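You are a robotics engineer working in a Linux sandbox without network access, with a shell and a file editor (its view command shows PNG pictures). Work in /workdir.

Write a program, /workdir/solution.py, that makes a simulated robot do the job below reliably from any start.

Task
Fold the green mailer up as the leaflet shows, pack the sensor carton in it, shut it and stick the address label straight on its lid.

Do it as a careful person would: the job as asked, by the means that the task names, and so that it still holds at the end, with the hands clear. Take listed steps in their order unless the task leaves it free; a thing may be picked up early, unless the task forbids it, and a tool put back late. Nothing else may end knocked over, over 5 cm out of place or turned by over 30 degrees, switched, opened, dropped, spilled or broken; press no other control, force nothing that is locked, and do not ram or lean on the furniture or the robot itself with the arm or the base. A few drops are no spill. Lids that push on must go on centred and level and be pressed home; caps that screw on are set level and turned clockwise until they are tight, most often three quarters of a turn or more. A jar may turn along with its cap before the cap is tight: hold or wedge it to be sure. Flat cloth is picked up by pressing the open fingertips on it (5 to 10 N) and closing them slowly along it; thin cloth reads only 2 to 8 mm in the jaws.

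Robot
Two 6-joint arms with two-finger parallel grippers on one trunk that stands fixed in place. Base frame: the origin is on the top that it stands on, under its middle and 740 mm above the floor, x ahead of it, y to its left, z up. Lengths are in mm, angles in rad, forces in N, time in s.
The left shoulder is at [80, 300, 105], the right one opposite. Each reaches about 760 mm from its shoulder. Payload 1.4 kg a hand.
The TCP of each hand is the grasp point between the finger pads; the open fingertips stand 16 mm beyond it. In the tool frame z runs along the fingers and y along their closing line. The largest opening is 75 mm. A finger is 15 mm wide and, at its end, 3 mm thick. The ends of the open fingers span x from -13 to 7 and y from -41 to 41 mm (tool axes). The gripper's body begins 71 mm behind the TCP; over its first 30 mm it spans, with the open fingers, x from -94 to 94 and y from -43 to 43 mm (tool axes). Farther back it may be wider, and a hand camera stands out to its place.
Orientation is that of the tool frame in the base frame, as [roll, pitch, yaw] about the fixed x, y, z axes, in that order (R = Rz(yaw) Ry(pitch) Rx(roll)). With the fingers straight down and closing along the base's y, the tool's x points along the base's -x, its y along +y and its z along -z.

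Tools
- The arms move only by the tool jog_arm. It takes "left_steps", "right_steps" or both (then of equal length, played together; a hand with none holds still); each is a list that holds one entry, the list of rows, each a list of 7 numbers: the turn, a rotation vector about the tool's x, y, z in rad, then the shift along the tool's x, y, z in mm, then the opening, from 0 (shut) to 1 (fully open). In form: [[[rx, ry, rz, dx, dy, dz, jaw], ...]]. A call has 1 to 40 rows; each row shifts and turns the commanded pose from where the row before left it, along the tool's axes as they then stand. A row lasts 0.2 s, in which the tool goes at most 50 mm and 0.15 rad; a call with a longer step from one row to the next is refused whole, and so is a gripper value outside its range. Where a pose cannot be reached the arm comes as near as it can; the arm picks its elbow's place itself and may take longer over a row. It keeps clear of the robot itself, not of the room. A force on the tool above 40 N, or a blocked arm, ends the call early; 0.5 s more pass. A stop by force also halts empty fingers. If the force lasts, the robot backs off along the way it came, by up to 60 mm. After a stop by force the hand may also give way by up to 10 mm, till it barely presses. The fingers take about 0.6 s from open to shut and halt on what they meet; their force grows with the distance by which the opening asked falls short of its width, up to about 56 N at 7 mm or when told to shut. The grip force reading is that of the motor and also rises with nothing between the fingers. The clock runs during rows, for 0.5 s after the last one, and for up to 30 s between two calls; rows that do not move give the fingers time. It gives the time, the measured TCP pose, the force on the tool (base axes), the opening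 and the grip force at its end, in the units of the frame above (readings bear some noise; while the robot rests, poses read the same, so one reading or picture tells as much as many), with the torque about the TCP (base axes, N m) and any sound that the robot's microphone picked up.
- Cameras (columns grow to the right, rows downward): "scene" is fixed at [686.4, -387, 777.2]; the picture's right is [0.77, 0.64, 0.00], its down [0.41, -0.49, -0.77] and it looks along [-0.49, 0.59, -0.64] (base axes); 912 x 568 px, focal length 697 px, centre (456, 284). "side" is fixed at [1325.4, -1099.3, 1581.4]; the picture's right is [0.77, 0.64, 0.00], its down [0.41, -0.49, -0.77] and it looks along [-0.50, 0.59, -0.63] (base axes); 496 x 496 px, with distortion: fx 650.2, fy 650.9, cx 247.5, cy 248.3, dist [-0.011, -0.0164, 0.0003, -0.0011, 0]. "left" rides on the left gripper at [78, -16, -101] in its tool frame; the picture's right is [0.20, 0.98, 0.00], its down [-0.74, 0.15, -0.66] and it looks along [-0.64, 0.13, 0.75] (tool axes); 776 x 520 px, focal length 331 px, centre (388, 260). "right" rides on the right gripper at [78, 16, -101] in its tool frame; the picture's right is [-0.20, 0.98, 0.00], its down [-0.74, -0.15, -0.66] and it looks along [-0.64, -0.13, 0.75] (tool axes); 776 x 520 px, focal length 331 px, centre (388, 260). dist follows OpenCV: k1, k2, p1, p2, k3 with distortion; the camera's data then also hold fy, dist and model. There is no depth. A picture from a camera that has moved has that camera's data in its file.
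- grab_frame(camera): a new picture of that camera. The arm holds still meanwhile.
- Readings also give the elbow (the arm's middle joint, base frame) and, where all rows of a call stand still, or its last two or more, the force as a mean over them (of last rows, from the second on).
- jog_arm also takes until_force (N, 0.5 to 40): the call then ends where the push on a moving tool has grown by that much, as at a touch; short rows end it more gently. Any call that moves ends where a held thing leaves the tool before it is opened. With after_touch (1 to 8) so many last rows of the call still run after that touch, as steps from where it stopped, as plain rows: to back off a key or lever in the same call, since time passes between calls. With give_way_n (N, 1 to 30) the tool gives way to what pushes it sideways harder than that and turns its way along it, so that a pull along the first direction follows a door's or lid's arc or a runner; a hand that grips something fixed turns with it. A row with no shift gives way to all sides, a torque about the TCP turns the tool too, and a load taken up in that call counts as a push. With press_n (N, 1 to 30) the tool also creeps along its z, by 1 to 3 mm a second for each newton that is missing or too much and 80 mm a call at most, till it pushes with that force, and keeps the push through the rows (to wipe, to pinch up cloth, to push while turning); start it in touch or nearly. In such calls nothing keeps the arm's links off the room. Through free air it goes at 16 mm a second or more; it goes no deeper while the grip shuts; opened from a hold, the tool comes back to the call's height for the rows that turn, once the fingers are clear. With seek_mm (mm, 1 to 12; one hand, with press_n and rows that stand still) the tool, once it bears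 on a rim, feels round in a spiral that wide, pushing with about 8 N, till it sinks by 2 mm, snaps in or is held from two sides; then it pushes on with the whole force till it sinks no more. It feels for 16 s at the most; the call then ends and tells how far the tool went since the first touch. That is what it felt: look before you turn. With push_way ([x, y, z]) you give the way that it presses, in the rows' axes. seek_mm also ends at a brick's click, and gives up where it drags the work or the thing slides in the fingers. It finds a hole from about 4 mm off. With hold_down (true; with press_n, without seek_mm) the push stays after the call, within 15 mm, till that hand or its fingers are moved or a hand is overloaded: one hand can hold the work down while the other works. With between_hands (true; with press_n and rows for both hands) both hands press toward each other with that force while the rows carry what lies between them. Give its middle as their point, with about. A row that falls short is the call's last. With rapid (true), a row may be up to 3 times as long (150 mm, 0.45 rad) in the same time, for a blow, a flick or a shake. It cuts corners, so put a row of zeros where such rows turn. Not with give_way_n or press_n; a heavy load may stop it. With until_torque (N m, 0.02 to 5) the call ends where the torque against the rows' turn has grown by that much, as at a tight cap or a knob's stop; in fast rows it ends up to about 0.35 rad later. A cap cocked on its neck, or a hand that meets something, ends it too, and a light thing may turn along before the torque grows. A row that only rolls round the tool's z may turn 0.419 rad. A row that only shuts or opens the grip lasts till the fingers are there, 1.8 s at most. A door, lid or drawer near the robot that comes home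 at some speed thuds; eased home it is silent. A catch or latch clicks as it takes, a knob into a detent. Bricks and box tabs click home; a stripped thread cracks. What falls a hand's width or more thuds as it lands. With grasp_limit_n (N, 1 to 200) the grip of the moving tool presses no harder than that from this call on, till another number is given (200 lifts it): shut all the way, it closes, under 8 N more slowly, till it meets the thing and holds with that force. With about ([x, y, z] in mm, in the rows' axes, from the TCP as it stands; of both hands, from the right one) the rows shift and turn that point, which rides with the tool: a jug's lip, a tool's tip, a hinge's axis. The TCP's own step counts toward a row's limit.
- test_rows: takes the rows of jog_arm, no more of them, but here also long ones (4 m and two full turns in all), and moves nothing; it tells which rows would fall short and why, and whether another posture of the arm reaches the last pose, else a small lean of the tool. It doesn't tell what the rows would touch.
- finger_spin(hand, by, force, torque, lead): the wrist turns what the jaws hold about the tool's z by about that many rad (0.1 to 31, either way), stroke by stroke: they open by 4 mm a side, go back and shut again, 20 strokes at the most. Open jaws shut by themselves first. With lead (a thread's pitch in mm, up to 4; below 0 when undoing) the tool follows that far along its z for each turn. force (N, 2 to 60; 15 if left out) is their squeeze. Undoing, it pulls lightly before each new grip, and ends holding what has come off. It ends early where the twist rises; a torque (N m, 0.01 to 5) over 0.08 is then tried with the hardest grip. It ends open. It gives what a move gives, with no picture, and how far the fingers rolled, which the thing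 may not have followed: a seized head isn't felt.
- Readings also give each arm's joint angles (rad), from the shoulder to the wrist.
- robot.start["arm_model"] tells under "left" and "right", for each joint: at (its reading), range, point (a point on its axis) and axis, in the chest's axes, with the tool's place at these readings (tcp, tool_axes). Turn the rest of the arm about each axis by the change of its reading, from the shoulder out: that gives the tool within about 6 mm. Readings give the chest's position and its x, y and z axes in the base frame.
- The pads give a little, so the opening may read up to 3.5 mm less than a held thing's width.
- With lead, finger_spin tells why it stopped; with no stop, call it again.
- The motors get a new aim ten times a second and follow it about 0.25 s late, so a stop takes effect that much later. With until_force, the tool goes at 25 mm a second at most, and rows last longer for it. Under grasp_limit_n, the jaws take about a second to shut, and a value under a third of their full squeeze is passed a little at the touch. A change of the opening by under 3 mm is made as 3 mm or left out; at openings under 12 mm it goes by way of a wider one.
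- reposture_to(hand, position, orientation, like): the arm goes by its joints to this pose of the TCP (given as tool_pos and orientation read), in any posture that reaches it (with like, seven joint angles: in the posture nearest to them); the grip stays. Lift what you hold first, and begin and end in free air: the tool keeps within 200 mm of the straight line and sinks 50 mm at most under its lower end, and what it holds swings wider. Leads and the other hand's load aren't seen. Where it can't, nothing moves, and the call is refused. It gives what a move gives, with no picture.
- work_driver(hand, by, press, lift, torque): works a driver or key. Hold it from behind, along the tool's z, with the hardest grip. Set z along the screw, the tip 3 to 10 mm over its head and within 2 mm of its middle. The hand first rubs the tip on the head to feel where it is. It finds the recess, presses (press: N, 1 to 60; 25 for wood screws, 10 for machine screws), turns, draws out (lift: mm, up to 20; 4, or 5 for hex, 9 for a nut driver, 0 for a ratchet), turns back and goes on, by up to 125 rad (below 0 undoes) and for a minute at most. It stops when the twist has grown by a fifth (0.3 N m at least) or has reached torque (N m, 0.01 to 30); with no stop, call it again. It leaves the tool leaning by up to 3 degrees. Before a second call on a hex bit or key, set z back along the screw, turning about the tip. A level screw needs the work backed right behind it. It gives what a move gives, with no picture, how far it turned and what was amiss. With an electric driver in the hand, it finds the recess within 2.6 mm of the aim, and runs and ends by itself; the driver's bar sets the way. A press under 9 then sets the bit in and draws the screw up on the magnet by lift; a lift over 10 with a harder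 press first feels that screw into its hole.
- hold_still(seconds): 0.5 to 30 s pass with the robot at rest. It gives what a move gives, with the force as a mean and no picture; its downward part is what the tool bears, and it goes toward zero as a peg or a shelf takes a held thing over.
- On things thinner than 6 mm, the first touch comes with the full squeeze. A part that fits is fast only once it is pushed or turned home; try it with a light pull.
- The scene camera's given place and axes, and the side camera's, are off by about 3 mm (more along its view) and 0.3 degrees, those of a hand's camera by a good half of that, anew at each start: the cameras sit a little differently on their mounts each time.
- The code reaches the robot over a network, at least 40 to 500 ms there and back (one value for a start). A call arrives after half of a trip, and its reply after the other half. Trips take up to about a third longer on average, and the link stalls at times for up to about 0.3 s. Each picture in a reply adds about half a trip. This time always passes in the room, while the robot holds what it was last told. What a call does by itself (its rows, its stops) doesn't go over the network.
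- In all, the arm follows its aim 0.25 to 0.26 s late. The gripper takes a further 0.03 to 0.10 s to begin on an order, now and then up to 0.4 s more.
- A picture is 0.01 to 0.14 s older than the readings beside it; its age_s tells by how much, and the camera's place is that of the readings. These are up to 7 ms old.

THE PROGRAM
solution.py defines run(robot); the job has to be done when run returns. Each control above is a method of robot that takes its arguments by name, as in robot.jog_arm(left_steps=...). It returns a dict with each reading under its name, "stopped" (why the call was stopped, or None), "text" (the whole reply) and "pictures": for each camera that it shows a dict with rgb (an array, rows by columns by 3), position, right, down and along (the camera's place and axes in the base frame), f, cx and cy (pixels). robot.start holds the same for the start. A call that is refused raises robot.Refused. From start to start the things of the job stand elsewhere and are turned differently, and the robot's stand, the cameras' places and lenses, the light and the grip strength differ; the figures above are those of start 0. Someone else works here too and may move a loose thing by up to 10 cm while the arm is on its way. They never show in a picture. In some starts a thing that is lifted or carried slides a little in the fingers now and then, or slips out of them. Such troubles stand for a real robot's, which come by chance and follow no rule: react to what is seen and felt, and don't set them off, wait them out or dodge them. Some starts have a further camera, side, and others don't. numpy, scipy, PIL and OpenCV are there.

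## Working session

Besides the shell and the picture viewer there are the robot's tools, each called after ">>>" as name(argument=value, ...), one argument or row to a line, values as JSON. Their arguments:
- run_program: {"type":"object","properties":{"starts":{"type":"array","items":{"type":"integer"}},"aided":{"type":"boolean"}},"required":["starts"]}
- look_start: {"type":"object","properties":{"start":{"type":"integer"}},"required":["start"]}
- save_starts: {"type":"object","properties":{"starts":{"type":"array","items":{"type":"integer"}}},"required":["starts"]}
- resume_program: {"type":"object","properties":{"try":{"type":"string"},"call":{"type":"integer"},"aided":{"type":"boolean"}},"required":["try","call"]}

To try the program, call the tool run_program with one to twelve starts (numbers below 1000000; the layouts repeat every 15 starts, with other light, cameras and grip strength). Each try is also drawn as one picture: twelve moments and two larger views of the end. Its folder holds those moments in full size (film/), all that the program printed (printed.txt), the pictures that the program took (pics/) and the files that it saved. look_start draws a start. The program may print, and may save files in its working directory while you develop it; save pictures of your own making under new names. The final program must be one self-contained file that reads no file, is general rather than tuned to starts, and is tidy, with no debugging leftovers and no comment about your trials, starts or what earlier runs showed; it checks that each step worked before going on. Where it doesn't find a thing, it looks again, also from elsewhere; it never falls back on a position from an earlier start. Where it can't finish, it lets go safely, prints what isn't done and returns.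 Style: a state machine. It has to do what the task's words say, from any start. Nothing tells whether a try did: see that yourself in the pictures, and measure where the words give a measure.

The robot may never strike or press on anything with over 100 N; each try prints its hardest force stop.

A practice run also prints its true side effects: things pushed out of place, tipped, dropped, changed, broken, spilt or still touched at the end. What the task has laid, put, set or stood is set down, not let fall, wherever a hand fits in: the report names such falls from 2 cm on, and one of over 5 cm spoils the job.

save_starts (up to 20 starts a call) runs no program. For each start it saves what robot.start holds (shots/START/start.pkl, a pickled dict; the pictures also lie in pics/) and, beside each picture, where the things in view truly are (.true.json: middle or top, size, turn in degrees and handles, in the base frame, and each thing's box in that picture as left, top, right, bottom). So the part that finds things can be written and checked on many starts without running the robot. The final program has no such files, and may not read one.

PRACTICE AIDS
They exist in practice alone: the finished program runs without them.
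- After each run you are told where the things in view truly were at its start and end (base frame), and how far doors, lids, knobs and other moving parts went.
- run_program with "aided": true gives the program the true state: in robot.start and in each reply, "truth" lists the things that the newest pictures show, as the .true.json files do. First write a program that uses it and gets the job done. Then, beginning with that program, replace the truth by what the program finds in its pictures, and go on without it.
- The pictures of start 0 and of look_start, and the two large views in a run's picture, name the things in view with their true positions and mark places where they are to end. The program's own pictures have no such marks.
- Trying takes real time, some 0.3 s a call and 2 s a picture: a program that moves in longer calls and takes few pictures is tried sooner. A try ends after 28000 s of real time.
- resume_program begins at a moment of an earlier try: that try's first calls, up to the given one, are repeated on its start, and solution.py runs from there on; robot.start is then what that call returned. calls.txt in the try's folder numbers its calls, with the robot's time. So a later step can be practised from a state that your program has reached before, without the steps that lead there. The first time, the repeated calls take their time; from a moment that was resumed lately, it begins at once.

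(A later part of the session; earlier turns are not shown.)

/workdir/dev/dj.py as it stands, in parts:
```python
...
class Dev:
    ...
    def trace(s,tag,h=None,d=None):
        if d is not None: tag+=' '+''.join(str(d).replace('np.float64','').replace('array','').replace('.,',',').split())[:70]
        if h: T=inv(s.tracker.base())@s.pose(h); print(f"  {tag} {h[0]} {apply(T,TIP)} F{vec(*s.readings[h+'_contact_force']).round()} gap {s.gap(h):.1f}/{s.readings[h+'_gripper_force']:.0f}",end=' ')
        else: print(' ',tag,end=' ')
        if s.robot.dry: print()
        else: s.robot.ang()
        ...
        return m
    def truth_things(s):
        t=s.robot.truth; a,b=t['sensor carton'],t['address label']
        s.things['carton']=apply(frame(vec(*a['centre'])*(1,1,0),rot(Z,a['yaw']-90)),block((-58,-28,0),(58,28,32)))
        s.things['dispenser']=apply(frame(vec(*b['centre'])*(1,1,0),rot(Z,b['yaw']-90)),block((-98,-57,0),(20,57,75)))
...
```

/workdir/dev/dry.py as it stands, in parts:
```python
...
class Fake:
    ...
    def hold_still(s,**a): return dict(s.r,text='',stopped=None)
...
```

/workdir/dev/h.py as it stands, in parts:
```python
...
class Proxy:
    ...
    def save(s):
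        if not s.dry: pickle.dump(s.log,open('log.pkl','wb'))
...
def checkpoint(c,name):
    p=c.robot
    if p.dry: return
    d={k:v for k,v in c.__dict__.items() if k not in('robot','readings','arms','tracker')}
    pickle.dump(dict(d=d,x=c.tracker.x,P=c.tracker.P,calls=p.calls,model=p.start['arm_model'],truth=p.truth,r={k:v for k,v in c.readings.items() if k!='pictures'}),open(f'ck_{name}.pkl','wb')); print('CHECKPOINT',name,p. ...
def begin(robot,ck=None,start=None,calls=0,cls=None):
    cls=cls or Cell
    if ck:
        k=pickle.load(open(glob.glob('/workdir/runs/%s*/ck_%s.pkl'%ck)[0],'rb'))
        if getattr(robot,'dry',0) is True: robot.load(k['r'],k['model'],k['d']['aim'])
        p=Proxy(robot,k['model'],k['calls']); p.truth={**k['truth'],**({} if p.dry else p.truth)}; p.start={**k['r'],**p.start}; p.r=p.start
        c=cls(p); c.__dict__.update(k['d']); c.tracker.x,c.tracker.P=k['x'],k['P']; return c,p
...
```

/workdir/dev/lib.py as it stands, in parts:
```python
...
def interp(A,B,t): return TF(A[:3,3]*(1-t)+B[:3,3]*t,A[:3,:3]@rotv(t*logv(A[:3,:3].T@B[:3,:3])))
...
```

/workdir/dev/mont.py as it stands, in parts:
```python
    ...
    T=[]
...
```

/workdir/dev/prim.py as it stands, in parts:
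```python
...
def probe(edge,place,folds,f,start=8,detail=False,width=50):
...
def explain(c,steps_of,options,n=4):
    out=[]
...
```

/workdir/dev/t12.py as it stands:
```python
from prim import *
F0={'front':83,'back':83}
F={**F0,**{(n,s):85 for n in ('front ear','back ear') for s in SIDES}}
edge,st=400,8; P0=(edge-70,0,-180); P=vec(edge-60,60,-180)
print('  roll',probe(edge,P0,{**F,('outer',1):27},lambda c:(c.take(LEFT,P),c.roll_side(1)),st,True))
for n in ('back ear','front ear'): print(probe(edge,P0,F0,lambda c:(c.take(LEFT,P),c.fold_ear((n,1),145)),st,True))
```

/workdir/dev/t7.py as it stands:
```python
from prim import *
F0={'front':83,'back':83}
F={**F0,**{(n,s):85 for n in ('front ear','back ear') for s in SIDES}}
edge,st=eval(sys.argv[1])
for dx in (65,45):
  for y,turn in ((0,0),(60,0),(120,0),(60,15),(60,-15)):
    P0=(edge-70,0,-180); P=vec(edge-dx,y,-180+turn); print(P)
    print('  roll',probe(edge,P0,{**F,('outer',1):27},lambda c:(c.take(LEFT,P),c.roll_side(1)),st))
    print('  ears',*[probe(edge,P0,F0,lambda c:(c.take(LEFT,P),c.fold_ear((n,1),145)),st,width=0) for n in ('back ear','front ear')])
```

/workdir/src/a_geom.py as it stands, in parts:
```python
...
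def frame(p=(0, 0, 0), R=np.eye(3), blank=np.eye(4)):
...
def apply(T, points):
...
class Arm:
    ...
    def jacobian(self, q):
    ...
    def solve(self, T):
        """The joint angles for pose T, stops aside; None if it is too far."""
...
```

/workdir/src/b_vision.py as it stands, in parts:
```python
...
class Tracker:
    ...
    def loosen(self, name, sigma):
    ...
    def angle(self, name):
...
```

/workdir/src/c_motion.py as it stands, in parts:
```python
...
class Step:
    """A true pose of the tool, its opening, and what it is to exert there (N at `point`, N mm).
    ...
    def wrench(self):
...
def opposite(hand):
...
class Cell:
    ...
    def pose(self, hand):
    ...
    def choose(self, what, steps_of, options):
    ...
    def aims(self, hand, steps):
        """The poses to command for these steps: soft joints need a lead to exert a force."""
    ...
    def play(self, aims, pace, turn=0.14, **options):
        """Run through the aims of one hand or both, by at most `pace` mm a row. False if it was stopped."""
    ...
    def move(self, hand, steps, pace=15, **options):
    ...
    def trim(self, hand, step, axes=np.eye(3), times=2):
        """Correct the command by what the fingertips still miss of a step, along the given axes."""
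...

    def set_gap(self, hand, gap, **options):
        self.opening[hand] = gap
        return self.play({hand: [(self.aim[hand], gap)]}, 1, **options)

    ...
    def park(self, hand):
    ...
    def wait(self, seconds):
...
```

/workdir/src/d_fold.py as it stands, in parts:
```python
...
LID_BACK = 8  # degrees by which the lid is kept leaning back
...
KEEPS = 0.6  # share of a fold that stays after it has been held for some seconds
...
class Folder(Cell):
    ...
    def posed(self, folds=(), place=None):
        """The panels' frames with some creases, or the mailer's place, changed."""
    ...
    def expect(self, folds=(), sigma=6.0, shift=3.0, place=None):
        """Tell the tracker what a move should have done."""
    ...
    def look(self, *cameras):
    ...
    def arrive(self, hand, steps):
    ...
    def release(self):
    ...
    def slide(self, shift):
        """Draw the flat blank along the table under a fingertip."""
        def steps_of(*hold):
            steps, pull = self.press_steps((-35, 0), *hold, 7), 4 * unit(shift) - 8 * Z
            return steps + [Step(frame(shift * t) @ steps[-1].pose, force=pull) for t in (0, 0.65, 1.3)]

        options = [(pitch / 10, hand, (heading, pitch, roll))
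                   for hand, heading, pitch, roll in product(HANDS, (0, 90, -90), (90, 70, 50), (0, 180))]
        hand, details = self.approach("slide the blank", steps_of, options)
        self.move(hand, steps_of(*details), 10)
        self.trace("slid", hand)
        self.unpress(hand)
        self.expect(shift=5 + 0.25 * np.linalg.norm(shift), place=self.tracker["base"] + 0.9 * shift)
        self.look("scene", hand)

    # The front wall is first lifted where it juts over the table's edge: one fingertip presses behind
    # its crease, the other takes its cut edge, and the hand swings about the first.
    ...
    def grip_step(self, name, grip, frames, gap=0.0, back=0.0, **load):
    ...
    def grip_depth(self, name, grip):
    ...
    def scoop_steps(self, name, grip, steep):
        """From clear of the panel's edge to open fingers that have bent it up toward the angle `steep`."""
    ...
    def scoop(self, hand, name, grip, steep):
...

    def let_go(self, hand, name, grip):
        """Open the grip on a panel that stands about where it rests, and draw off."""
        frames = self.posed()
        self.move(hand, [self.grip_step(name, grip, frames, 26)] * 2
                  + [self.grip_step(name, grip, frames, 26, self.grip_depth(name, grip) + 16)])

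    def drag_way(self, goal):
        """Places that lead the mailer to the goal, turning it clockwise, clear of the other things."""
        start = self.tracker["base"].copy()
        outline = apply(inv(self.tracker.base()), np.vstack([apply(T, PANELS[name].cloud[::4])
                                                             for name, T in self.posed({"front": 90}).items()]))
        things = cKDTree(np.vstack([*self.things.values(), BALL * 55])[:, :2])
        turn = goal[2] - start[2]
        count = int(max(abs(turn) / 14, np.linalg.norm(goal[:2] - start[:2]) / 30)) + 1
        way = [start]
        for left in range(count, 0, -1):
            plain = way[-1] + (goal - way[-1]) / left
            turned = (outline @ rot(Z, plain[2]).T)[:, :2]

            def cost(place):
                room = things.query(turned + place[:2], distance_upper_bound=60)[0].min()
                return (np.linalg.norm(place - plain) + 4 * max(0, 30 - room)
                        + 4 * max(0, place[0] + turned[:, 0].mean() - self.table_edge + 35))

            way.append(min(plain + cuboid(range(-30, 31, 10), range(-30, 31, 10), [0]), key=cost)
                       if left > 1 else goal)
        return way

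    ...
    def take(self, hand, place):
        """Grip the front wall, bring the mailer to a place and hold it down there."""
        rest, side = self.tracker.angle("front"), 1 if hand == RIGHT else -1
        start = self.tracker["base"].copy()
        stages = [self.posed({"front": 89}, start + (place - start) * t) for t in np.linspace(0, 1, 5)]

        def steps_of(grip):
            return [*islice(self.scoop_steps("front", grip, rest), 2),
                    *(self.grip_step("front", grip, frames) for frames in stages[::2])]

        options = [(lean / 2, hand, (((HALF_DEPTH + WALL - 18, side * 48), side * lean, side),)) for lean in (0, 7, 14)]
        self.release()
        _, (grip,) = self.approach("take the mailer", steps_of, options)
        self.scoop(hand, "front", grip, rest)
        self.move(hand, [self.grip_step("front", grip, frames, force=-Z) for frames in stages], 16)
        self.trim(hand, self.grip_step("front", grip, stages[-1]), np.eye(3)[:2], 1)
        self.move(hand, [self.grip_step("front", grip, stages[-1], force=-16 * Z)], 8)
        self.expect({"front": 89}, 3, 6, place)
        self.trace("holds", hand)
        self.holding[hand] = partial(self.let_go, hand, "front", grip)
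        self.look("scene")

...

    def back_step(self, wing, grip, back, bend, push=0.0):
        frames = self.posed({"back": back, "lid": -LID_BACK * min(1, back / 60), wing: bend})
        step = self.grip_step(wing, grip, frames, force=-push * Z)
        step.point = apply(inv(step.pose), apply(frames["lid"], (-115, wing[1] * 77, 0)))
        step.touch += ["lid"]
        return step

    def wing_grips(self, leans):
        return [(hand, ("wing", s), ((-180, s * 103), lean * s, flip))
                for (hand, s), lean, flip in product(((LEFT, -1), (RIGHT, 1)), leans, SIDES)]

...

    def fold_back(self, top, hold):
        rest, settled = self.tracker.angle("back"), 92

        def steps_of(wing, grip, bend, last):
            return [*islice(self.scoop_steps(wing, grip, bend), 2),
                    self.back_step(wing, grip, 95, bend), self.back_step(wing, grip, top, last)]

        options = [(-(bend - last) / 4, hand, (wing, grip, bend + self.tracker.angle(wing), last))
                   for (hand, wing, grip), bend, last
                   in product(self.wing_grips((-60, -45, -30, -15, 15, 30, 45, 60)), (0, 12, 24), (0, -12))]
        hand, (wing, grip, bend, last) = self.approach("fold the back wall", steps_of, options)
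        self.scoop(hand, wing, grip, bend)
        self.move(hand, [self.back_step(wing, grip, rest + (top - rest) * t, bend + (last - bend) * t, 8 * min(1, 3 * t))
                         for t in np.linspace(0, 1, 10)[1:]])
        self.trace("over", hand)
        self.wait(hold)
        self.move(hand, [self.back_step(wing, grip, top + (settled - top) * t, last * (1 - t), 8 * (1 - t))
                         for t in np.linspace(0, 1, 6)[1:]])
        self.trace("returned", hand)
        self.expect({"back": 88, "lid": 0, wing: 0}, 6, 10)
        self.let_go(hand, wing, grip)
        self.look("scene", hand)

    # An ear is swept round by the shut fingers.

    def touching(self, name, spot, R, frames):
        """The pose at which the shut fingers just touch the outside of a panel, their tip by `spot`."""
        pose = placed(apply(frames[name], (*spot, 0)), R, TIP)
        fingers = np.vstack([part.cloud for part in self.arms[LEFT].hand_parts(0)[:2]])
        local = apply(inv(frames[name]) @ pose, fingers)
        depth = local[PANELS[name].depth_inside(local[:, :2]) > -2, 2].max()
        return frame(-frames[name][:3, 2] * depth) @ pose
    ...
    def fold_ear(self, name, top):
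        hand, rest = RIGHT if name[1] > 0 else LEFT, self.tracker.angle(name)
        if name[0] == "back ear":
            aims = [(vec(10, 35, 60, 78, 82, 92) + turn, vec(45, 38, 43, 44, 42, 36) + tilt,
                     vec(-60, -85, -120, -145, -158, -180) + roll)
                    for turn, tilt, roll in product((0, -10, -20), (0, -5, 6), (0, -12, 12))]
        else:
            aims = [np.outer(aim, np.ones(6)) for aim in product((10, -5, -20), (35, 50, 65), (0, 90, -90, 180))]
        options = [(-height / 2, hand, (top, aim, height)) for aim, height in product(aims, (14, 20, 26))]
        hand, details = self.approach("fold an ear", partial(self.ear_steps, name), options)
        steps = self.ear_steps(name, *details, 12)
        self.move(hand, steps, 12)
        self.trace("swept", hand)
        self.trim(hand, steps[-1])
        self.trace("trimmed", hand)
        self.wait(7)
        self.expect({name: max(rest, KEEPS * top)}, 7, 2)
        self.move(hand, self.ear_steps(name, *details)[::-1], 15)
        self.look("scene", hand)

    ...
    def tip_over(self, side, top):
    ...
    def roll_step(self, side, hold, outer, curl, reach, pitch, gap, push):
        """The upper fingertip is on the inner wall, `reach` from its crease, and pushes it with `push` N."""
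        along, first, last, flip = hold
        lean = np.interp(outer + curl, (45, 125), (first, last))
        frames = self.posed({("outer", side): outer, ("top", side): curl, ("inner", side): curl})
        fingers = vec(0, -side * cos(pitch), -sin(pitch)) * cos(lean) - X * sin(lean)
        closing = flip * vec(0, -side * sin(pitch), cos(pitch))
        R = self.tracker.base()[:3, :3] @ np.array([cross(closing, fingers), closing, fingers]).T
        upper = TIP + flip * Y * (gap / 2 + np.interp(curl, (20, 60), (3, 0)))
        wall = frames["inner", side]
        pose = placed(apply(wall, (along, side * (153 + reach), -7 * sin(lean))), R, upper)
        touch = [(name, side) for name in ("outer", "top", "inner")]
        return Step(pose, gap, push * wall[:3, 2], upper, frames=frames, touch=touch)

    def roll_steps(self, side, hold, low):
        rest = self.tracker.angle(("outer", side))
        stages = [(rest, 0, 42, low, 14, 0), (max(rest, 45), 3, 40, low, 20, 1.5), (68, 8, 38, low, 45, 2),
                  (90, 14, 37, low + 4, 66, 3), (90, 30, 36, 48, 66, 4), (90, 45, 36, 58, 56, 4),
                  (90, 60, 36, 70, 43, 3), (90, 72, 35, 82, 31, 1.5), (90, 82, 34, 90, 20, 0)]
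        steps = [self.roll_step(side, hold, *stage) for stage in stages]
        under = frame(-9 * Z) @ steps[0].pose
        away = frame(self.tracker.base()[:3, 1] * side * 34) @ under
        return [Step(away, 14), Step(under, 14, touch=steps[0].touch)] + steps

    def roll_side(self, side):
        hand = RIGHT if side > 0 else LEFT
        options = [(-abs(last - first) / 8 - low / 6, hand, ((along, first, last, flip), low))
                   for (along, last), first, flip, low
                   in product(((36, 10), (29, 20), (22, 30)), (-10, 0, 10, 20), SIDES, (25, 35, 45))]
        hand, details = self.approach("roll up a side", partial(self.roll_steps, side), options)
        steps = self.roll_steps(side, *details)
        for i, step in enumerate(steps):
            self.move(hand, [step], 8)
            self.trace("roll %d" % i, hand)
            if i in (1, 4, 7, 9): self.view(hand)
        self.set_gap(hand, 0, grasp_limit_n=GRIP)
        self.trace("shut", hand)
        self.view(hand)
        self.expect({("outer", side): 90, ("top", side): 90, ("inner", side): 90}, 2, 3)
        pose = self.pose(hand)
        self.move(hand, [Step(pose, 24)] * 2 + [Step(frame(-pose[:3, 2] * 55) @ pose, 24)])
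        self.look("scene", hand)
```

```bash
cd /workdir/dev; python3 - <<'E'
s=open('../src/d_fold.py').read()
s=s.replace('''        options = [(lean / 2, hand, (((HALF_DEPTH + WALL - 18, side * 48), side * lean, side),)) for lean in (0, 7, 14)]''','''        options = [(lean + v / 2, hand, (((HALF_DEPTH + WALL - 17, side * v), side * lean, -side),))
                   for lean, v in product((30, 37, 44), (38, 46))]''')
open('../src/d_fold.py','w').write(s)
E
cat >> t12.py <<'E'
print('  roll2',probe(edge,P0,{**F,('outer',1):27,('outer',-1):90,('top',-1):90,('inner',-1):90},lambda c:(c.take(LEFT,P),c.roll_side(1)),st,True))
E
python3 t12.py | cut -c1-220;  python3 t7.py 400,8 > o1.txt & python3 t7.py 345,2 > o2.txt; wait; cat o1.txt o2.txt | cut -c1-150 | sed 's/(((97.5,//' | paste - - - | sed 's/\[[0-9.]*s\]//g'
```

```text
     r ((36,-10,10,1),25) 5:rail/table 5:rail/table . . . 8:rootA/w+ 6:rootA/w+ 6:rootA/LI 4:rootB/w+ 5:rootA/LI 4:rootB/w+
     r ((36,-10,10,1),35) . . . . . 9:rootA/w+ 6:rootA/w+ 6:rootA/LI 4:rootB/w+ 5:rootA/LI 4:rootB/w+
     r ((36,-10,10,1),45) . . . . . . 6:rootA/w+ 6:rootA/LI 4:rootB/w+ 5:rootA/LI 4:rootB/w+
     r ((36,0,10,1),25) 10:rail/table 10:rail/table . . . . 7:rootA/w+ 6:rootA/LI 4:rootB/w+ 5:rootA/LI 4:rootB/w+
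  roll 10 l (((97.5,-46),-44,1),) || 4 r ((36,10,10,1),25) [3.6s]
     r (145,(array([0.,25.,50.,68.,72.,82.]),ar . . . . . . .
     r (145,(array([10.,35.,60.,78.,82.,92.]),a . . . . . . .
     r (145,(array([0.,25.,50.,68.,72.,82.]),ar . . . . . . 12:rail/o.rootA
     r (145,(array([-10.,15.,40.,58.,62.,72.]), . . . . 11:rootA/w+ . .
10 l (((97.5,-46),-44,1),) || 10 r (145,(array([-10.,15.,40.,58.,62.,72.]),array([45. [2.2s]
     r (145,array([[-5.,-5.,-5.,-5.,-5.,-5.],[5 . . . . . . .
     r (145,array([[-5.,-5.,-5.,-5.,-5.,-5.],[5 . . . . . . 11:rootA/o.rootB
     r (145,array([[-5.,-5.,-5.,-5.,-5.,-5.],[5 . . . . . . 9:rootA/FR
     r (145,array([[-20.,-20.,-20.,-20.,-20.,-2 . . . . . 7:rail/w+ 7:rail/be+
10 l (((97.5,-46),-44,1),) || 9 r (145,array([[-5.,-5.,-5.,-5.,-5.,-5.],
[50.,50.,50 [2.8s]
     r ((36,-10,10,1),25) 5:rail/table 5:rail/table . . . 8:rootA/w+ 6:rootA/w+ 6:rootA/LI 4:rootB/w+ 5:rootA/LI 4:rootB/w+
     r ((36,-10,10,1),35) . . . . . 9:rootA/w+ 6:rootA/w+ 6:rootA/LI 4:rootB/w+ 5:rootA/LI 4:rootB/w+
     r ((36,-10,10,1),45) . . . . . . 6:rootA/w+ 6:rootA/LI 4:rootB/w+ 5:rootA/LI 4:rootB/w+
     r ((36,0,10,1),25) 10:rail/table 10:rail/table . . . . 7:rootA/w+ 6:rootA/LI 4:rootB/w+ 5:rootA/LI 4:rootB/w+
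  roll2 12 l (((97.5,-38),-44,1),) || 4 r ((36,10,10,1),25) [3.5s]
[ 335.    0. -180.]	  roll 10 l -46),-44,1),) || 4 r ((36,10,10,1),25) 	  ears 10 l  || 10 r   10 l  || 9 r  
[ 335.   60. -180.]	  roll 10 l -46),-44,1),) || 4 r ((36,10,10,1),25) 	  ears 10 l  || 10 r   10 l  || 9 r  
[ 335.  120. -180.]	  roll 10 l -46),-44,1),) || 4 r ((36,10,10,1),25) 	  ears 10 l  || 10 r   10 l  || 9 r  
[ 335.   60. -165.]	  roll 10 l -46),-44,1),) || 4 r ((36,10,10,1),25) 	  ears 10 l  || 13 r   10 l  || 10 r  
[ 335.   60. -195.]	  roll 10 l -46),-44,1),) || 3 r ((36,-10,10,1),25) 	  ears 10 l  || 8 r   10 l  || 9 r  
[ 355.    0. -180.]	  roll 10 l -46),-44,1),) || 4 r ((36,10,10,1),25) 	  ears 10 l  || 10 r   10 l  || 9 r  
[ 355.   60. -180.]	  roll 10 l -46),-44,1),) || 4 r ((36,10,10,1),25) 	  ears 10 l  || 10 r   10 l  || 9 r  
[ 355.  120. -180.]	  roll 10 l -46),-44,1),) || 4 r ((36,10,10,1),25) 	  ears 10 l  || 10 r   10 l  || 9 r  
[ 355.   60. -165.]	  roll 10 l -46),-44,1),) || 4 r ((36,10,10,1),25) 	  ears 10 l  || 9 r   10 l  || 13 r  
[ 355.   60. -195.]	  roll 10 l -46),-44,1),) || 4 r ((36,0,10,1),35) 	  ears 10 l  || 12 r   10 l  || 9 r  
[ 280.    0. -180.]	  roll 10 l -46),-44,1),) || 3 r ((36,-10,10,1),25) 	  ears 10 l  || 4 r   10 l  || 8 r  
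[ 280.   60. -180.]	  roll 10 l -46),-44,1),) || 4 r ((36,0,10,1),25) 	  ears 10 l  || 6 r   10 l  || 9 r  
[ 280.  120. -180.]	  roll 10 l -46),-44,1),) || 4 r ((36,0,10,1),25) 	  ears 10 l  || 10 r   10 l  || 9 r  
[ 280.   60. -165.]	  roll 6 l -46),-44,1),) || 4 r ((36,10,10,1),25) 	  ears 6 l  || 10 r   6 l  || 9 r  
[ 280.   60. -195.]	  roll 10 l -46),-44,1),) || 0 r ((22,0,30,1),45) 	  ears 10 l  || 2 r   10 l  || 7 r  
[ 300.    0. -180.]	  roll 10 l -46),-44,1),) || 4 r ((36,0,10,1),25) 	  ears 10 l  || 5 r   10 l  || 9 r  
[ 300.   60. -180.]	  roll 10 l -46),-44,1),) || 4 r ((36,10,10,1),25) 	  ears 10 l  || 10 r   10 l  || 9 r  
[ 300.  120. -180.]	  roll 10 l -46),-44,1),) || 4 r ((36,0,10,1),25) 	  ears 10 l  || 10 r   10 l  || 9 r  
[ 300.   60. -165.]	  roll 8 l -46),-44,1),) || 4 r ((36,10,10,1),25) 	  ears 8 l  || 13 r   8 l  || 9 r  
[ 300.   60. -195.]	  roll 10 l -46),-44,1),) || 4 r ((36,-10,10,1),45) 	  ears 10 l  || 3 r   10 l  || 9 r  
```

```bash
cd /workdir/dev; cat > exp.py <<'E'
from dj import *
from d_fold import *
CK=('024_start1','raise')
def run(robot):
    c,p=begin(robot,ck=CK,cls=J)
    try: go(c,p)
    finally: p.save()
def go(c,p):
    t=c.tracker; c.trace('start')
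    def place(s): return vec(c.table_edge-62,50*s,-180+(t['base'][2]+180+180)//360*360)
    c.fold_back(145,18); c.trace('back'); checkpoint(c,'back')
    for s,h in ((1,LEFT),(-1,RIGHT)):
        c.take(h,place(s))
        for n in ('back ear','front ear'): c.fold_ear((n,s),147); c.trace('ear')
    c.release(); c.look('scene'); c.trace('ears'); checkpoint(c,'ears')
    if t.angle('back')<80: c.fold_back(93,0); c.trace('straight'); checkpoint(c,'straight')
    c.tip_over(-1,52); c.trace('tip'); checkpoint(c,'tip')
    c.take(RIGHT,place(-1)); c.roll_side(-1); c.trace('rolled')
E
python3 dry.py 024_start1 2>&1 | grep -v "^  roll \|around\|gripped\|swept\|trimmed" | cut -c1-130 | tail -32
```

```text
  take the mailer (((97.5,38),44,-1),) r [57.7 38.1 71.5] F[ 0.  1. -1.] gap 17.0/0 
  holds r [98.6 83.7 -4.4] F[ 0.  1. -1.] gap 2.4/0 
  fold an ear (147,(([0,25,50,68,72,82.]),([51,44,49,50,48,42.]),([-48,-73,-108,-133 l [ -84.6 -140.5   41.7] F[-0. -0. -1.] gap 2
  ear 
  fold an ear (147,([[-20,-20,-20,-20,-20,-20.],[65,65,65,65,65,65.],[180,180,180,18 l [  89.9 -127.2   46.6] F[-0. -0. -1.] gap 2
  ear 
  ears 
  tip the mailer (((88.5,-55),0,1),) l [ 57.7 -54.9  71.5] F[-0. -0. -1.] gap 17.0/45 
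  tipped l [  69.1 -105.8   28.2] F[-0. -0. -1.] gap 2.4/45 
  down l [ 57.6 -54.9  33.5] F[-0. -0. -1.] gap 2.4/45 
  tip 
  take the mailer (((97.5,38),44,-1),) r [62.6 38.1 71.2] F[ 0.  1. -1.] gap 17.0/0 
  holds r [98.6 83.7 -4.4] F[ 0.  1. -1.] gap 2.4/0 
Traceback (most recent call last):
  File "/workdir/dev/dry.py", line 30, in <module>
    f=fake(sys.argv[1] if len(sys.argv)>1 else 's8'); t0=time.time(); exp.run(f); print('dry ok, robot s',f.rows*.2,'cpu',round(ti
                                                                      ~~~~~~~^^^
  File "/workdir/dev/exp.py", line 6, in run
    try: go(c,p)
         ~~^^^^^
  File "/workdir/dev/exp.py", line 18, in go
    c.take(RIGHT,place(-1)); c.roll_side(-1); c.trace('rolled')
                             ~~~~~~~~~~~^^^^
  File "/workdir/src/d_fold.py", line 492, in roll_side
    hand, details = self.approach("roll up a side", partial(self.roll_steps, side), options)
                    ~~~~~~~~~~~~~^^^^^^^^^^^^^^^^^^^^^^^^^^^^^^^^^^^^^^^^^^^^^^^^^^^^^^^^^^^
  File "/workdir/src/d_fold.py", line 68, in approach
    hand, details = self.choose(what, steps_of, options)
                    ~~~~~~~~~~~^^^^^^^^^^^^^^^^^^^^^^^^^
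  File "/workdir/src/c_motion.py", line 193, in choose
    raise Failed("found no room to " + what)
c_motion.Failed: found no room to roll up a side
```

```bash
cd /workdir/dev; python3 - <<'E'
s=open('dj.py').read()
s=s.replace("    def truth_things(s):","""    def aims(s,hand,steps):
        if s.robot.dry: steps=[Step(t.pose,t.gap) for t in steps]
        return super().aims(hand,steps)
    def truth_things(s):""")
open('dj.py','w').write(s)
s=open('../src/d_fold.py').read()
s=s.replace('''frames = self.posed({("outer", side): outer, ("top", side): curl, ("inner", side): curl})''','''frames = self.posed({("outer", side): outer, ("top", side): curl, ("inner", side): curl, "lid": -LID_BACK})''')
open('../src/d_fold.py','w').write(s)
E
python3 dry.py 024_start1 2>&1 | grep -v "^  roll [0-9]\|around\|gripped\|swept\|trimmed" | cut -c1-130 | tail -7
```

```text
                    ~~~~~~~~~~~~~^^^^^^^^^^^^^^^^^^^^^^^^^^^^^^^^^^^^^^^^^^^^^^^^^^^^^^^^^^^
  File "/workdir/src/d_fold.py", line 68, in approach
    hand, details = self.choose(what, steps_of, options)
                    ~~~~~~~~~~~^^^^^^^^^^^^^^^^^^^^^^^^^
  File "/workdir/src/c_motion.py", line 193, in choose
    raise Failed("found no room to " + what)
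c_motion.Failed: found no room to roll up a side
```

```bash
cd /workdir/dev; python3 - <<'E'
s=open('dj.py').read()
s=s.replace("    def truth_things(s):","""    def choose(s,what,steps_of,options):
        try: return super().choose(what,steps_of,options)
        except Failed:
            import prim; prim.explain(s,steps_of,options); raise
    def truth_things(s):""")
open('dj.py','w').write(s)
E
python3 dry.py 024_start1 2>&1 | grep "^     [lr]" | cut -c1-230 | tail -7
```

```text
     l ((36,-10,10,-1),35) 10:rail/table 10:rail/table . . . 9:rootB/w- 7:rootB/w- 7:rootB/LI 6:rootB/LI 2:rootB/FR -1:rootB/FR
     l ((36,-10,10,-1),45) . . . . . 12:rootB/w- 7:rootB/w- 7:rootB/LI 6:rootB/LI 2:rootB/FR -1:rootB/FR
     l ((36,0,10,-1),25) 4:rail/table 4:rail/table . . . . 7:rootB/w- 7:rootB/LI 6:rootB/LI 2:rootB/FR -1:rootB/FR
     l ((36,0,10,-1),35) . . . . . . 7:rootB/w- 7:rootB/LI 6:rootB/LI 2:rootB/FR -1:rootB/FR
```

```bash
cd /workdir/dev; sed -i 's/((36, 10), (29, 20), (22, 30))/((32, 12), (26, 20), (19, 30))/; s/(90, 60, 36, 70, 43, 3), (90, 72, 35, 82, 31, 1.5), (90, 82, 34, 90, 20, 0)/(90, 60, 34, 70, 42, 3), (90, 72, 32, 82, 30, 1.5), (90, 82, 30, 90, 19, 0)/' ../src/d_fold.py; python3 dry.py 024_start1 2>&1 | grep "^     [lr]\|roll up\|dry ok" | cut -c1-230 | tail -7
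```

```text
  roll up a side ((32,10,12,-1),25) l [  31.9 -223.6   27.9] F[-0. -0. -1.] gap 14.0/45 
dry ok, robot s 149.20000000000002 cpu 9.9
```

>>> resume_program(
  try="024_start1",
  call=112,
  aided=true,
)

```text
start 1: the program crashed; ended at 498 s after 83 calls; force stops 0; side effects: post box left dust is still touched; picture: runs/026_start1/film.png
truly, at the start (base frame, mm): green mailer middle [199.0, 242.0, 2.0], turned 103.0 degrees; sensor carton middle [136.0, -116.0, 16.0], turned 91.0 degrees; green mailer inside top [195.0, 241.0, 3.0], turned 103.0 degrees; address label middle [124.0, 554.0, 75.0], turned 91.0 degrees; green mailer front wall middle [282.0, 262.0, 2.0], turned to 0.0 degrees (shut 90.0, open 0.0); green mailer right front ear middle [256.0, 368.0, 2.0], turned to -0.0 degrees (shut 90.0, open 0.0); green mailer left front ear middle [307.0, 154.0, 2.0], turned to -0.0 degrees (shut 90.0, open 0.0); green mailer right outer wall middle [172.0, 356.0, 2.0], turned to -0.0 degrees (shut 90.0, open 0.0); green mailer left outer wall middle [226.0, 127.0, 2.0], turned to -0.0 degrees (shut 90.0, open 0.0); green mailer right wall top middle [164.0, 388.0, 2.0], turned to 0.0 degrees (shut 90.0, open 0.0); green mailer left wall top middle [234.0, 96.0, 2.0], turned to 0.0 degrees (shut 90.0, open 0.0); green mailer right inner wall middle [157.0, 418.0, 2.0], turned to 0.0 degrees (shut 90.0, open 0.0); green mailer left inner wall middle [241.0, 65.0, 2.0], turned to 0.0 degrees (shut 90.0, open 0.0); green mailer back wall middle [116.0, 222.0, 2.0], turned to -0.0 degrees (shut 90.0, open 0.0); green mailer right back ear middle [92.0, 329.0, 2.0], turned to 0.0 degrees (shut 90.0, open 0.0); green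 mailer left back ear middle [143.0, 115.0, 2.0], turned to 0.0 degrees (shut 90.0, open 0.0)
truly, at the end (base frame, mm): green mailer middle [328.0, -55.0, 2.0], turned -88.0 degrees; sensor carton middle [136.0, -116.0, 16.0], turned 91.0 degrees; green mailer inside top [332.0, -55.0, 3.0], turned -88.0 degrees; address label middle [124.0, 554.0, 75.0], turned 91.0 degrees; green mailer left lid wing middle [389.0, 46.0, 115.0], turned to 0.8 degrees (shut 90.0, open 0.0); green mailer left back ear middle [359.0, 35.0, 31.0], turned to 82.5 degrees (shut 90.0, open 0.0); green mailer lid middle [393.0, -52.0, 114.0], turned to 1.6 degrees (shut 90.0, open 0.0); green mailer tuck flap middle [398.0, -52.0, 194.0], turned to -1.1 degrees (shut 90.0, open 0.0); green mailer left outer wall middle [323.0, 63.0, 2.0], turned to 0.1 degrees (shut 90.0, open 0.0); green mailer left front ear middle [289.0, 32.0, 32.0], turned to 82.4 degrees (shut 90.0, open 0.0); green mailer left wall top middle [322.0, 95.0, 2.0], turned to 0.0 degrees (shut 90.0, open 0.0); green mailer left inner wall middle [321.0, 127.0, 2.0], turned to -0.1 degrees (shut 90.0, open 0.0); green mailer back wall middle [387.0, -52.0, 31.0], turned to 84.9 degrees (shut 90.0, open 0.0); green mailer front wall middle [268.0, -57.0, 30.0], turned to 82.9 degrees (shut 90.0, open 0.0); green mailer right lid wing middle [397.0, -150.0, 115.0], turned to 0.5 degrees (shut 90.0, open 0.0); green mailer right back ear middle [366.0, -142.0, 31.0], turned to 81.8 degrees (shut 90.0, open 0.0)
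truly, parts that move: green mailer front wall turns from 90 (shut) to 0 (open) degrees: 0 at the start, 0 to 89.3 on the way, 82.9 at the end; green mailer right front ear turns from 90 (shut) to 0 (open) degrees: -0 at the start, -1.1 to 162.2 on the way, 68.2 at the end; green mailer left front ear turns from 90 (shut) to 0 (open) degrees: -0 at the start, -1.1 to 156.1 on the way, 82.4 at the end; green mailer right outer wall turns from 90 (shut) to 0 (open) degrees: -0 at the start, -0 to 0.7 on the way, 0.7 at the end; green mailer left outer wall turns from 90 (shut) to 0 (open) degrees: -0 at the start, -0 to 0.2 on the way, 0.1 at the end; green mailer right wall top turns from 90 (shut) to 0 (open) degrees: 0 at the start, 0 to 0.1 on the way, 0.1 at the end; green mailer left wall top turns from 90 (shut) to 0 (open) degrees: 0 at the start, 0 to 0.1 on the way, 0 at the end; green mailer right inner wall turns from 90 (shut) to 0 (open) degrees: 0 at the start, -0.1 to 0 on the way, -0 at the end
3.6 -138.8   43.1] F[-2. -0. -0.] gap 0.0/45 FR=89 fe+=86 BA=68 be+=82 be-=83 | [ 328.  -50. -179.] 0 c176
  swept l [ 38.3 -50.5  17.9] F[1. 0. 0.] gap 0.0/45 FR=89 fe+=86 fe-=156 BA=68 be+=82 be-=83 | [ 328.  -50. -179.] 0 c177
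  trimmed l [ 28.7 -53.4  14.9] F[-0.  1. -1.] gap 0.0/45 FR=89 fe+=86 fe-=143 BA=68 be+=82 be-=83 | [ 328.  -50. -179.] 0 c179
   look 22 sl [ 78 253] err [3.6 7.2 0.2] fe-+6 BA+3
   ADOPT
  ear FR=89 fe+=86 fe-=82 BA=68 be+=82 be-=82 | [ 328.  -50. -179.] 0 c185
   look 26 s [  0 187] err [ 4.8  5.  -2.4] FR+6 fe++18
   ADOPT
  ears FR=83 fe+=68 fe-=82 BA=68 be+=82 be-=82 | [ 324.  -55. -177.] 0 c188
CHECKPOINT ears 188
   look 28 l [89 94] err [ 0.3  0.5 -0.3]
  fold the back wall (('wing',-1),((-180,-103),-30,-1),(0.04926221532397588),0) l [-101.6 -140.5  117.3] F[-0.  0. -1.] gap 17.1/0 FR=83 fe+=68 fe-=82 BA=68 be+=82 be-=82 | [ 324.  -55. -177.] 0 c191
  around l [-104.7 -104.1  115.1] F[ 1.  0. -0.] gap 17.1/0 FR=83 fe+=68 fe-=82 BA=68 be+=82 be-=82 | [ 324.  -55. -177.] 0 c192
  gripped l [-104.2 -103.7  115.1] F[1. 0. 0.] gap 2.2/59 FR=83 fe+=68 fe-=82 BA=68 be+=82 be-=82 | [ 325.  -56. -177.] 0 c193
  over l [ -69.3 -105.7  122.1] F[0. 0. 7.] gap 2.2/59 FR=83 fe+=68 fe-=82 BA=85 be+=82 be-=82 LI=2 | [ 328.  -55. -178.] 0 c194
Traceback (most recent call last):
  File "solution.py", line 3, in run
    def run(robot): exp.run(robot)
                    ~~~~~~~^^^^^^^
  File "/workdir/dev/exp.py", line 6, in run
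    try: go(c,p)
         ~~^^^^^
  File "/workdir/dev/exp.py", line 16, in go
    if t.angle('back')<80: c.fold_back(93,0); c.trace('straight'); checkpoint(c,'straight')
                           ~~~~~~~~~~~^^^^^^
  File "/workdir/src/d_fold.py", line 375, in fold_back
    self.wait(hold)
    ~~~~~~~~~^^^^^^
  File "/workdir/src/c_motion.py", line 271, in wait
    self.readings = self.robot.hold_still(seconds=seconds)
                    ~~~~~~~~~~~~~~~~~~~~~^^^^^^^^^^^^^^^^^
  File "/workdir/dev/h.py", line 19, in f
    r=getattr(s.robot,n)(**a); s.calls+=1; s.note(r)
Refused: 0 is not a number from 0.5 to 30
```

```bash
cd /workdir; grep -v "around\|gripped\|CHECK" runs/026_start1/printed.txt | head -44 | cut -c1-200
```

```text
  start FR=82 BA=38 | [ 326.   71. -180.] 0 c112
   look 0 r [23 30] err [-3.2 -0.3 -0.5]
  fold the back wall (('wing',1),((-180,103),15,1),(1.4118104009532095),-12) r [-152.4  139.2   79.4] F[ 2. -0.  0.] gap 18.0/0 FR=82 BA=38 | [ 326.   71. -180.] 0 c115
  over r [ 44.8 101.7  82.6] F[-3. -3. 11.] gap 2.2/59 FR=82 BA=137 be+=-2 | [ 303.   75. -176.] 0 c118
  returned r [-59.8 103.9 121.6] F[-1. -0. -1.] gap 1.9/59 FR=82 BA=83 | [ 314.   72. -180.] 1 c120
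   look 1 sr [ 92 212] err [ 0.2 -9.6  0.6] BA+4 [w+=-4]
   ADOPT
  back FR=82 BA=81 | [ 314.   72. -180.] 0 c125
   look 5 l [ 83 116] err [-0.4  0.   0.2] [w+=6]
  take the mailer (((97.5,-38),-44,1),) l [ 63.6 -37.   75.4] F[0. 1. 0.] gap 17.1/0 FR=82 BA=81 | [ 314.   72. -180.] 0 c128
  holds l [ 57.8 -41.9  43.1] F[-0.  1. 17.] gap 2.5/59 FR=89 BA=79 | [ 332.   52. -180.] 0 c133
   look 6 s [75 92] err [-0.1  0.2  0.3] [w+=6]
   look 7 r [59 82] err [0.1 0.5 0.2] [w+=7]
  fold an ear (147,(([0,25,50,68,72,82.]),([45,38,43,44,42,36.]),([-48,-73,-108,-133 r [-89.1 143.7  43. ] F[-0. -1.  0.] gap 0.0/18 FR=89 BA=79 | [ 332.   52. -180.] 0 c136
  swept r [-39.3  47.9  34.4] F[-0. -2.  1.] gap 0.0/20 FR=89 BA=70 be+=147 | [ 332.   52. -180.] 0 c137
  trimmed r [-33.   53.2  23.2] F[ 0.  0. -1.] gap 0.0/20 FR=89 BA=69 be+=142 | [ 332.   52. -180.] 0 c139
   look 8 sr [158 219] err [0.4 0.1 0.2] BA+11 be++6 [w+=7]
   ADOPT
  ear FR=89 BA=69 be+=82 | [ 332.   52. -180.] 0 c145
   look 12 r [160 171] err [0.1 0.  0.2]
  fold an ear (147,([[-5,-5,-5,-5,-5,-5.],[50,50,50,50,50,50.],[180,180,180,180,180, r [ 80.2 141.8  40.8] F[-1.  0. -1.] gap 0.0/20 FR=89 BA=69 be+=82 | [ 332.   52. -180.] 0 c147
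  swept r [40.  50.3 18.7] F[ 1. -1.  1.] gap 0.0/20 FR=89 fe+=162 BA=69 be+=82 | [ 332.   52. -180.] 0 c148
  trimmed r [27.4 54.5 14.3] F[-2. -1. -1.] gap 0.0/20 FR=89 fe+=147 BA=69 be+=82 | [ 332.   52. -180.] 0 c150
   look 13 sr [292 318] err [ 0.2 -0.   0.3] fe++2
  ear FR=89 fe+=86 BA=69 be+=82 | [ 332.   52. -180.] 0 c154
   look 15 r [  0 145] err [ 6.2 -1.  -2.7] FR+7 fe++2
   ADOPT
  take the mailer (((97.5,38),44,-1),) r [54.2 37.  75.1] F[ 0. -1.  1.] gap 17.1/0 FR=82 fe+=86 BA=71 be+=82 | [ 326.   53. -177.] 0 c159
  holds r [61.8 40.7 38.1] F[-0.  1. 14.] gap 2.5/59 FR=89 fe+=86 BA=71 be+=82 | [ 328.  -49. -179.] 0 c164
   look 17 s [153 179] err [ 0.2 -0.9 -0.5]
   look 18 l [79 80] err [-0.  -1.4 -0.6]
  fold an ear (147,(([-10,15,40,58,62,72.]),([51,44,49,50,48,42.]),([-48,-73,-108,-1 l [ -97.7 -140.3   39.9] F[-1.  0. -0.] gap 0.0/45 FR=89 fe+=86 BA=71 be+=82 | [ 328.  -49. -179.] 0 c167
  swept l [-44.  -48.6  38. ] F[-1.  1.  0.] gap 0.0/46 FR=89 fe+=86 BA=68 be+=82 be-=148 | [ 328.  -49. -179.] 0 c168
  trimmed l [-37.6 -53.   27.1] F[ 1. -1.  0.] gap 0.0/46 FR=89 fe+=86 BA=68 be+=82 be-=143 | [ 328.  -50. -179.] 0 c170
   look 19 sl [ 96 291] err [2.  1.  0.1] BA+4
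  ear FR=89 fe+=86 BA=68 be+=82 be-=83 | [ 328.  -50. -179.] 0 c174
   look 21 l [ 73 114] err [2.9 1.2 0.2] BA+4
  fold an ear (147,([[-20,-20,-20,-20,-20,-20.],[50,50,50,50,50,50.],[180,180,180,18 l [  83.6 -138.8   43.1] F[-2. -0. -0.] gap 0.0/45 FR=89 fe+=86 BA=68 be+=82 be-=83 | [ 328.  -50. -179.] 0 c176
  swept l [ 38.3 -50.5  17.9] F[1. 0. 0.] gap 0.0/45 FR=89 fe+=86 fe-=156 BA=68 be+=82 be-=83 | [ 328.  -50. -179.] 0 c177
  trimmed l [ 28.7 -53.4  14.9] F[-0.  1. -1.] gap 0.0/45 FR=89 fe+=86 fe-=143 BA=68 be+=82 be-=83 | [ 328.  -50. -179.] 0 c179
   look 22 sl [ 78 253] err [3.6 7.2 0.2] fe-+6 BA+3
   ADOPT
  ear FR=89 fe+=86 fe-=82 BA=68 be+=82 be-=82 | [ 328.  -50. -179.] 0 c185
   look 26 s [  0 187] err [ 4.8  5.  -2.4] FR+6 fe++18
```

```bash
cd /workdir/dev; python3 - <<'E'
s=open('../src/c_motion.py').read()
s=s.replace('''    def set_gap(self''','''    def bear(self, hand, force):
        """Make the fingertips exert a force where they are. Gives a function that takes it off again."""
        arm, before = self.arms[hand], self.aim[hand]
        q = arm.solve(before)
        lead = arm.jacobian(q)[1].T @ Step(before, force=force).wrench() / 1000 / SERVO_STIFFNESS
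        self.play({hand: [(arm.pose(q + lead), self.opening[hand])]}, 10)
        return lambda: self.play({hand: [(before, self.opening[hand])]}, 10)

    def draw_off(self, hand, gap, distance):
        """Open the fingers where they are and draw them back."""
        self.opening[hand], aim = gap, self.aim[hand]
        self.play({hand: [(aim, gap)] * 3 + [(aim @ frame(-distance * Z), gap)]}, 15)

    def set_gap(self''')
s=s.replace("self.readings = self.robot.hold_still(seconds=seconds)","self.readings = self.robot.hold_still(seconds=max(0.5, seconds))")
open('../src/c_motion.py','w').write(s)
s=open('../src/d_fold.py').read()
i=s.index("    def let_go("); j=s.index("    def drag_way(")
s=s[:i]+'''    def let_go(self, hand, name, grip):
        self.draw_off(hand, 24, (self.grip_depth(name, grip) + 16) / cos(grip[1]))

'''+s[j:]
s=s.replace('''        self.move(hand, [self.grip_step("front", grip, stages[-1], force=-16 * Z)], 8)
''','''        relax = self.bear(hand, -16 * Z)
''')
s=s.replace('''partial(self.let_go, hand, "front", grip)''','''lambda: (relax(), self.let_go(hand, "front", grip))''')
i=s.index("    def back_step("); j=s.index("    def wing_grips(")
s=s[:i]+'''    def back_step(self, wing, grip, back, bend, push=0.0, moment=0.0):
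        """`push` (N) is downward, `moment` (N mm) is the one that the back wall's crease resists with."""
        frames = self.posed({"back": back, "lid": -LID_BACK * min(1, back / 60), wing: bend})
        forward = (moment / WALL + push * cos(back)) / max(sin(back), 0.5)
        step = self.grip_step(wing, grip, frames, force=forward * frames["base"][:3, 0] - push * Z)
        step.point = apply(inv(step.pose), apply(frames["lid"], (-115, wing[1] * 30, 0)))
        step.touch += ["lid"]
        return step

'''+s[j:]
s=s.replace('''        self.release()
        self.look("scene", hand)

    def fold_back''','''        self.look("scene", hand)

    def fold_back''')
i=s.index("    def fold_back("); j=s.index("    # An ear is swept")
s=s[:i]+'''    def fold_back(self, top, seconds):
        """The other hand holds the mailer until the wall is plumb."""
        rest, (holder,) = self.tracker.angle("back"), self.holding
        hand, plumb = opposite(holder), min(top, 85)

        def steps_of(wing, grip, bend, last):
            return [*islice(self.scoop_steps(wing, grip, bend), 2), self.back_step(wing, grip, plumb, bend),
                    self.back_step(wing, grip, top, last)]

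        options = [(-(bend - last) / 4, hand, (wing, grip, bend + self.tracker.angle(wing), last))
                   for (by, wing, grip), bend, last
                   in product(self.wing_grips((-60, -45, -30, -15, 15, 30, 45, 60)), (0, 12, 24), (0, -12)) if by == hand]
        holding, self.holding = self.holding, {} if top > 100 else self.holding
        try:
            _, (wing, grip, bend, last) = self.choose("fold the back wall", steps_of, options)
        finally:
            self.holding = holding
        self.arrive(hand, steps_of(wing, grip, bend, last))
        self.scoop(hand, wing, grip, bend)

        def swing(start, end, push, moments):
            self.move(hand, [self.back_step(wing, grip, back, np.interp(back, (plumb, 150), (bend, last)),
                                            push, moment) for back, moment in np.linspace((start, moments[0]), (end, moments[1]), 7)[1:]])

        swing(rest, plumb, 0, (80, 180))
        self.trace("plumb", hand)
        if top > 100:
            self.move(hand, [self.back_step(wing, grip, plumb, bend, 12, 180)])
            self.expect({"back": plumb, "lid": -LID_BACK, wing: bend}, 6, 2)
            self.release()
            self.park(holder)
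            self.trace("alone", hand)
            swing(plumb, top, 12, (200, 330))
            self.trace("over", hand)
            self.wait(seconds)
            swing(top, 92, 10, (250, 40))
        self.move(hand, [self.back_step(wing, grip, 92, 0, 0, 80)])
        self.trim(hand, self.back_step(wing, grip, 92, 0))
        self.trace("returned", hand)
        self.expect({"back": 85, "lid": 0, wing: 0}, 6, 6)
        self.let_go(hand, wing, grip)
        self.look("scene", hand)

'''+s[j:]
s=s.replace("self.expect({name: max(rest, KEEPS * top)}, 7, 2)","self.expect({name: max(rest, 0.57 * top)}, 6, 2)\n        self.tracker.loosen(name[0][:-4], 7 if name[0] == 'back ear' else 1)")
open('../src/d_fold.py','w').write(s)
E
cat > exp.py <<'E'
from dj import *
from d_fold import *
CK=('026_start1','ears')
def run(robot):
    c,p=begin(robot,ck=CK,cls=J)
    try: go(c,p)
    finally: p.save()
def go(c,p):
    t=c.tracker; c.trace('start')
    def place(s): return vec(c.table_edge-62,50*s,-180+(t['base'][2]+180+180)//360*360)
    c.tip_over(-1,52); c.trace('tip'); checkpoint(c,'tip')
    c.take(RIGHT,place(-1))
    if t.angle('back')<80: c.fold_back(93,0); c.trace('straight')
    c.roll_side(-1); c.trace('rolled')
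E
sed -i "s/d={k:v for k,v in c.__dict__.items() if k not in('robot','readings','arms','tracker')}/assert not c.holding; d={k:v for k,v in c.__dict__.items() if k not in('robot','readings','arms','tracker')}/" h.py
python3 dry.py 026_start1 2>&1 | grep -v "^  roll [0-9]\|around\|gripped\|swept\|trimmed" | cut -c1-130 | tail -12
```

```text
  tipped l [ 57.6 -94.   46.6] F[ 0. -0. -1.] gap 2.4/45 
  down l [ 57.6 -54.9  33.5] F[ 0. -0. -1.] gap 2.4/45 
  tip 
  take the mailer (((97.5,38),44,-1),) r [62.6 38.1 71.2] F[-1.  0. -1.] gap 17.0/0 
  holds r [98.4 84.3 -4.5] F[-1.  0. -1.] gap 2.4/0 
  plumb l [ -71.  -102.4  124.3] F[ 0. -0. -1.] gap 2.4/45 
  returned l [ -61.3 -103.   124.6] F[ 0. -0. -1.] gap 2.4/45 
  straight 
  roll up a side ((32,10,12,-1),25) l [  32.  -223.6   27.9] F[ 0. -0. -1.] gap 14.0/45 
  shut l [ 32.  -79.8  32.8] F[ 0. -0. -1.] gap 2.4/45 
  rolled 
dry ok, robot s 60.6 cpu 2.5
```

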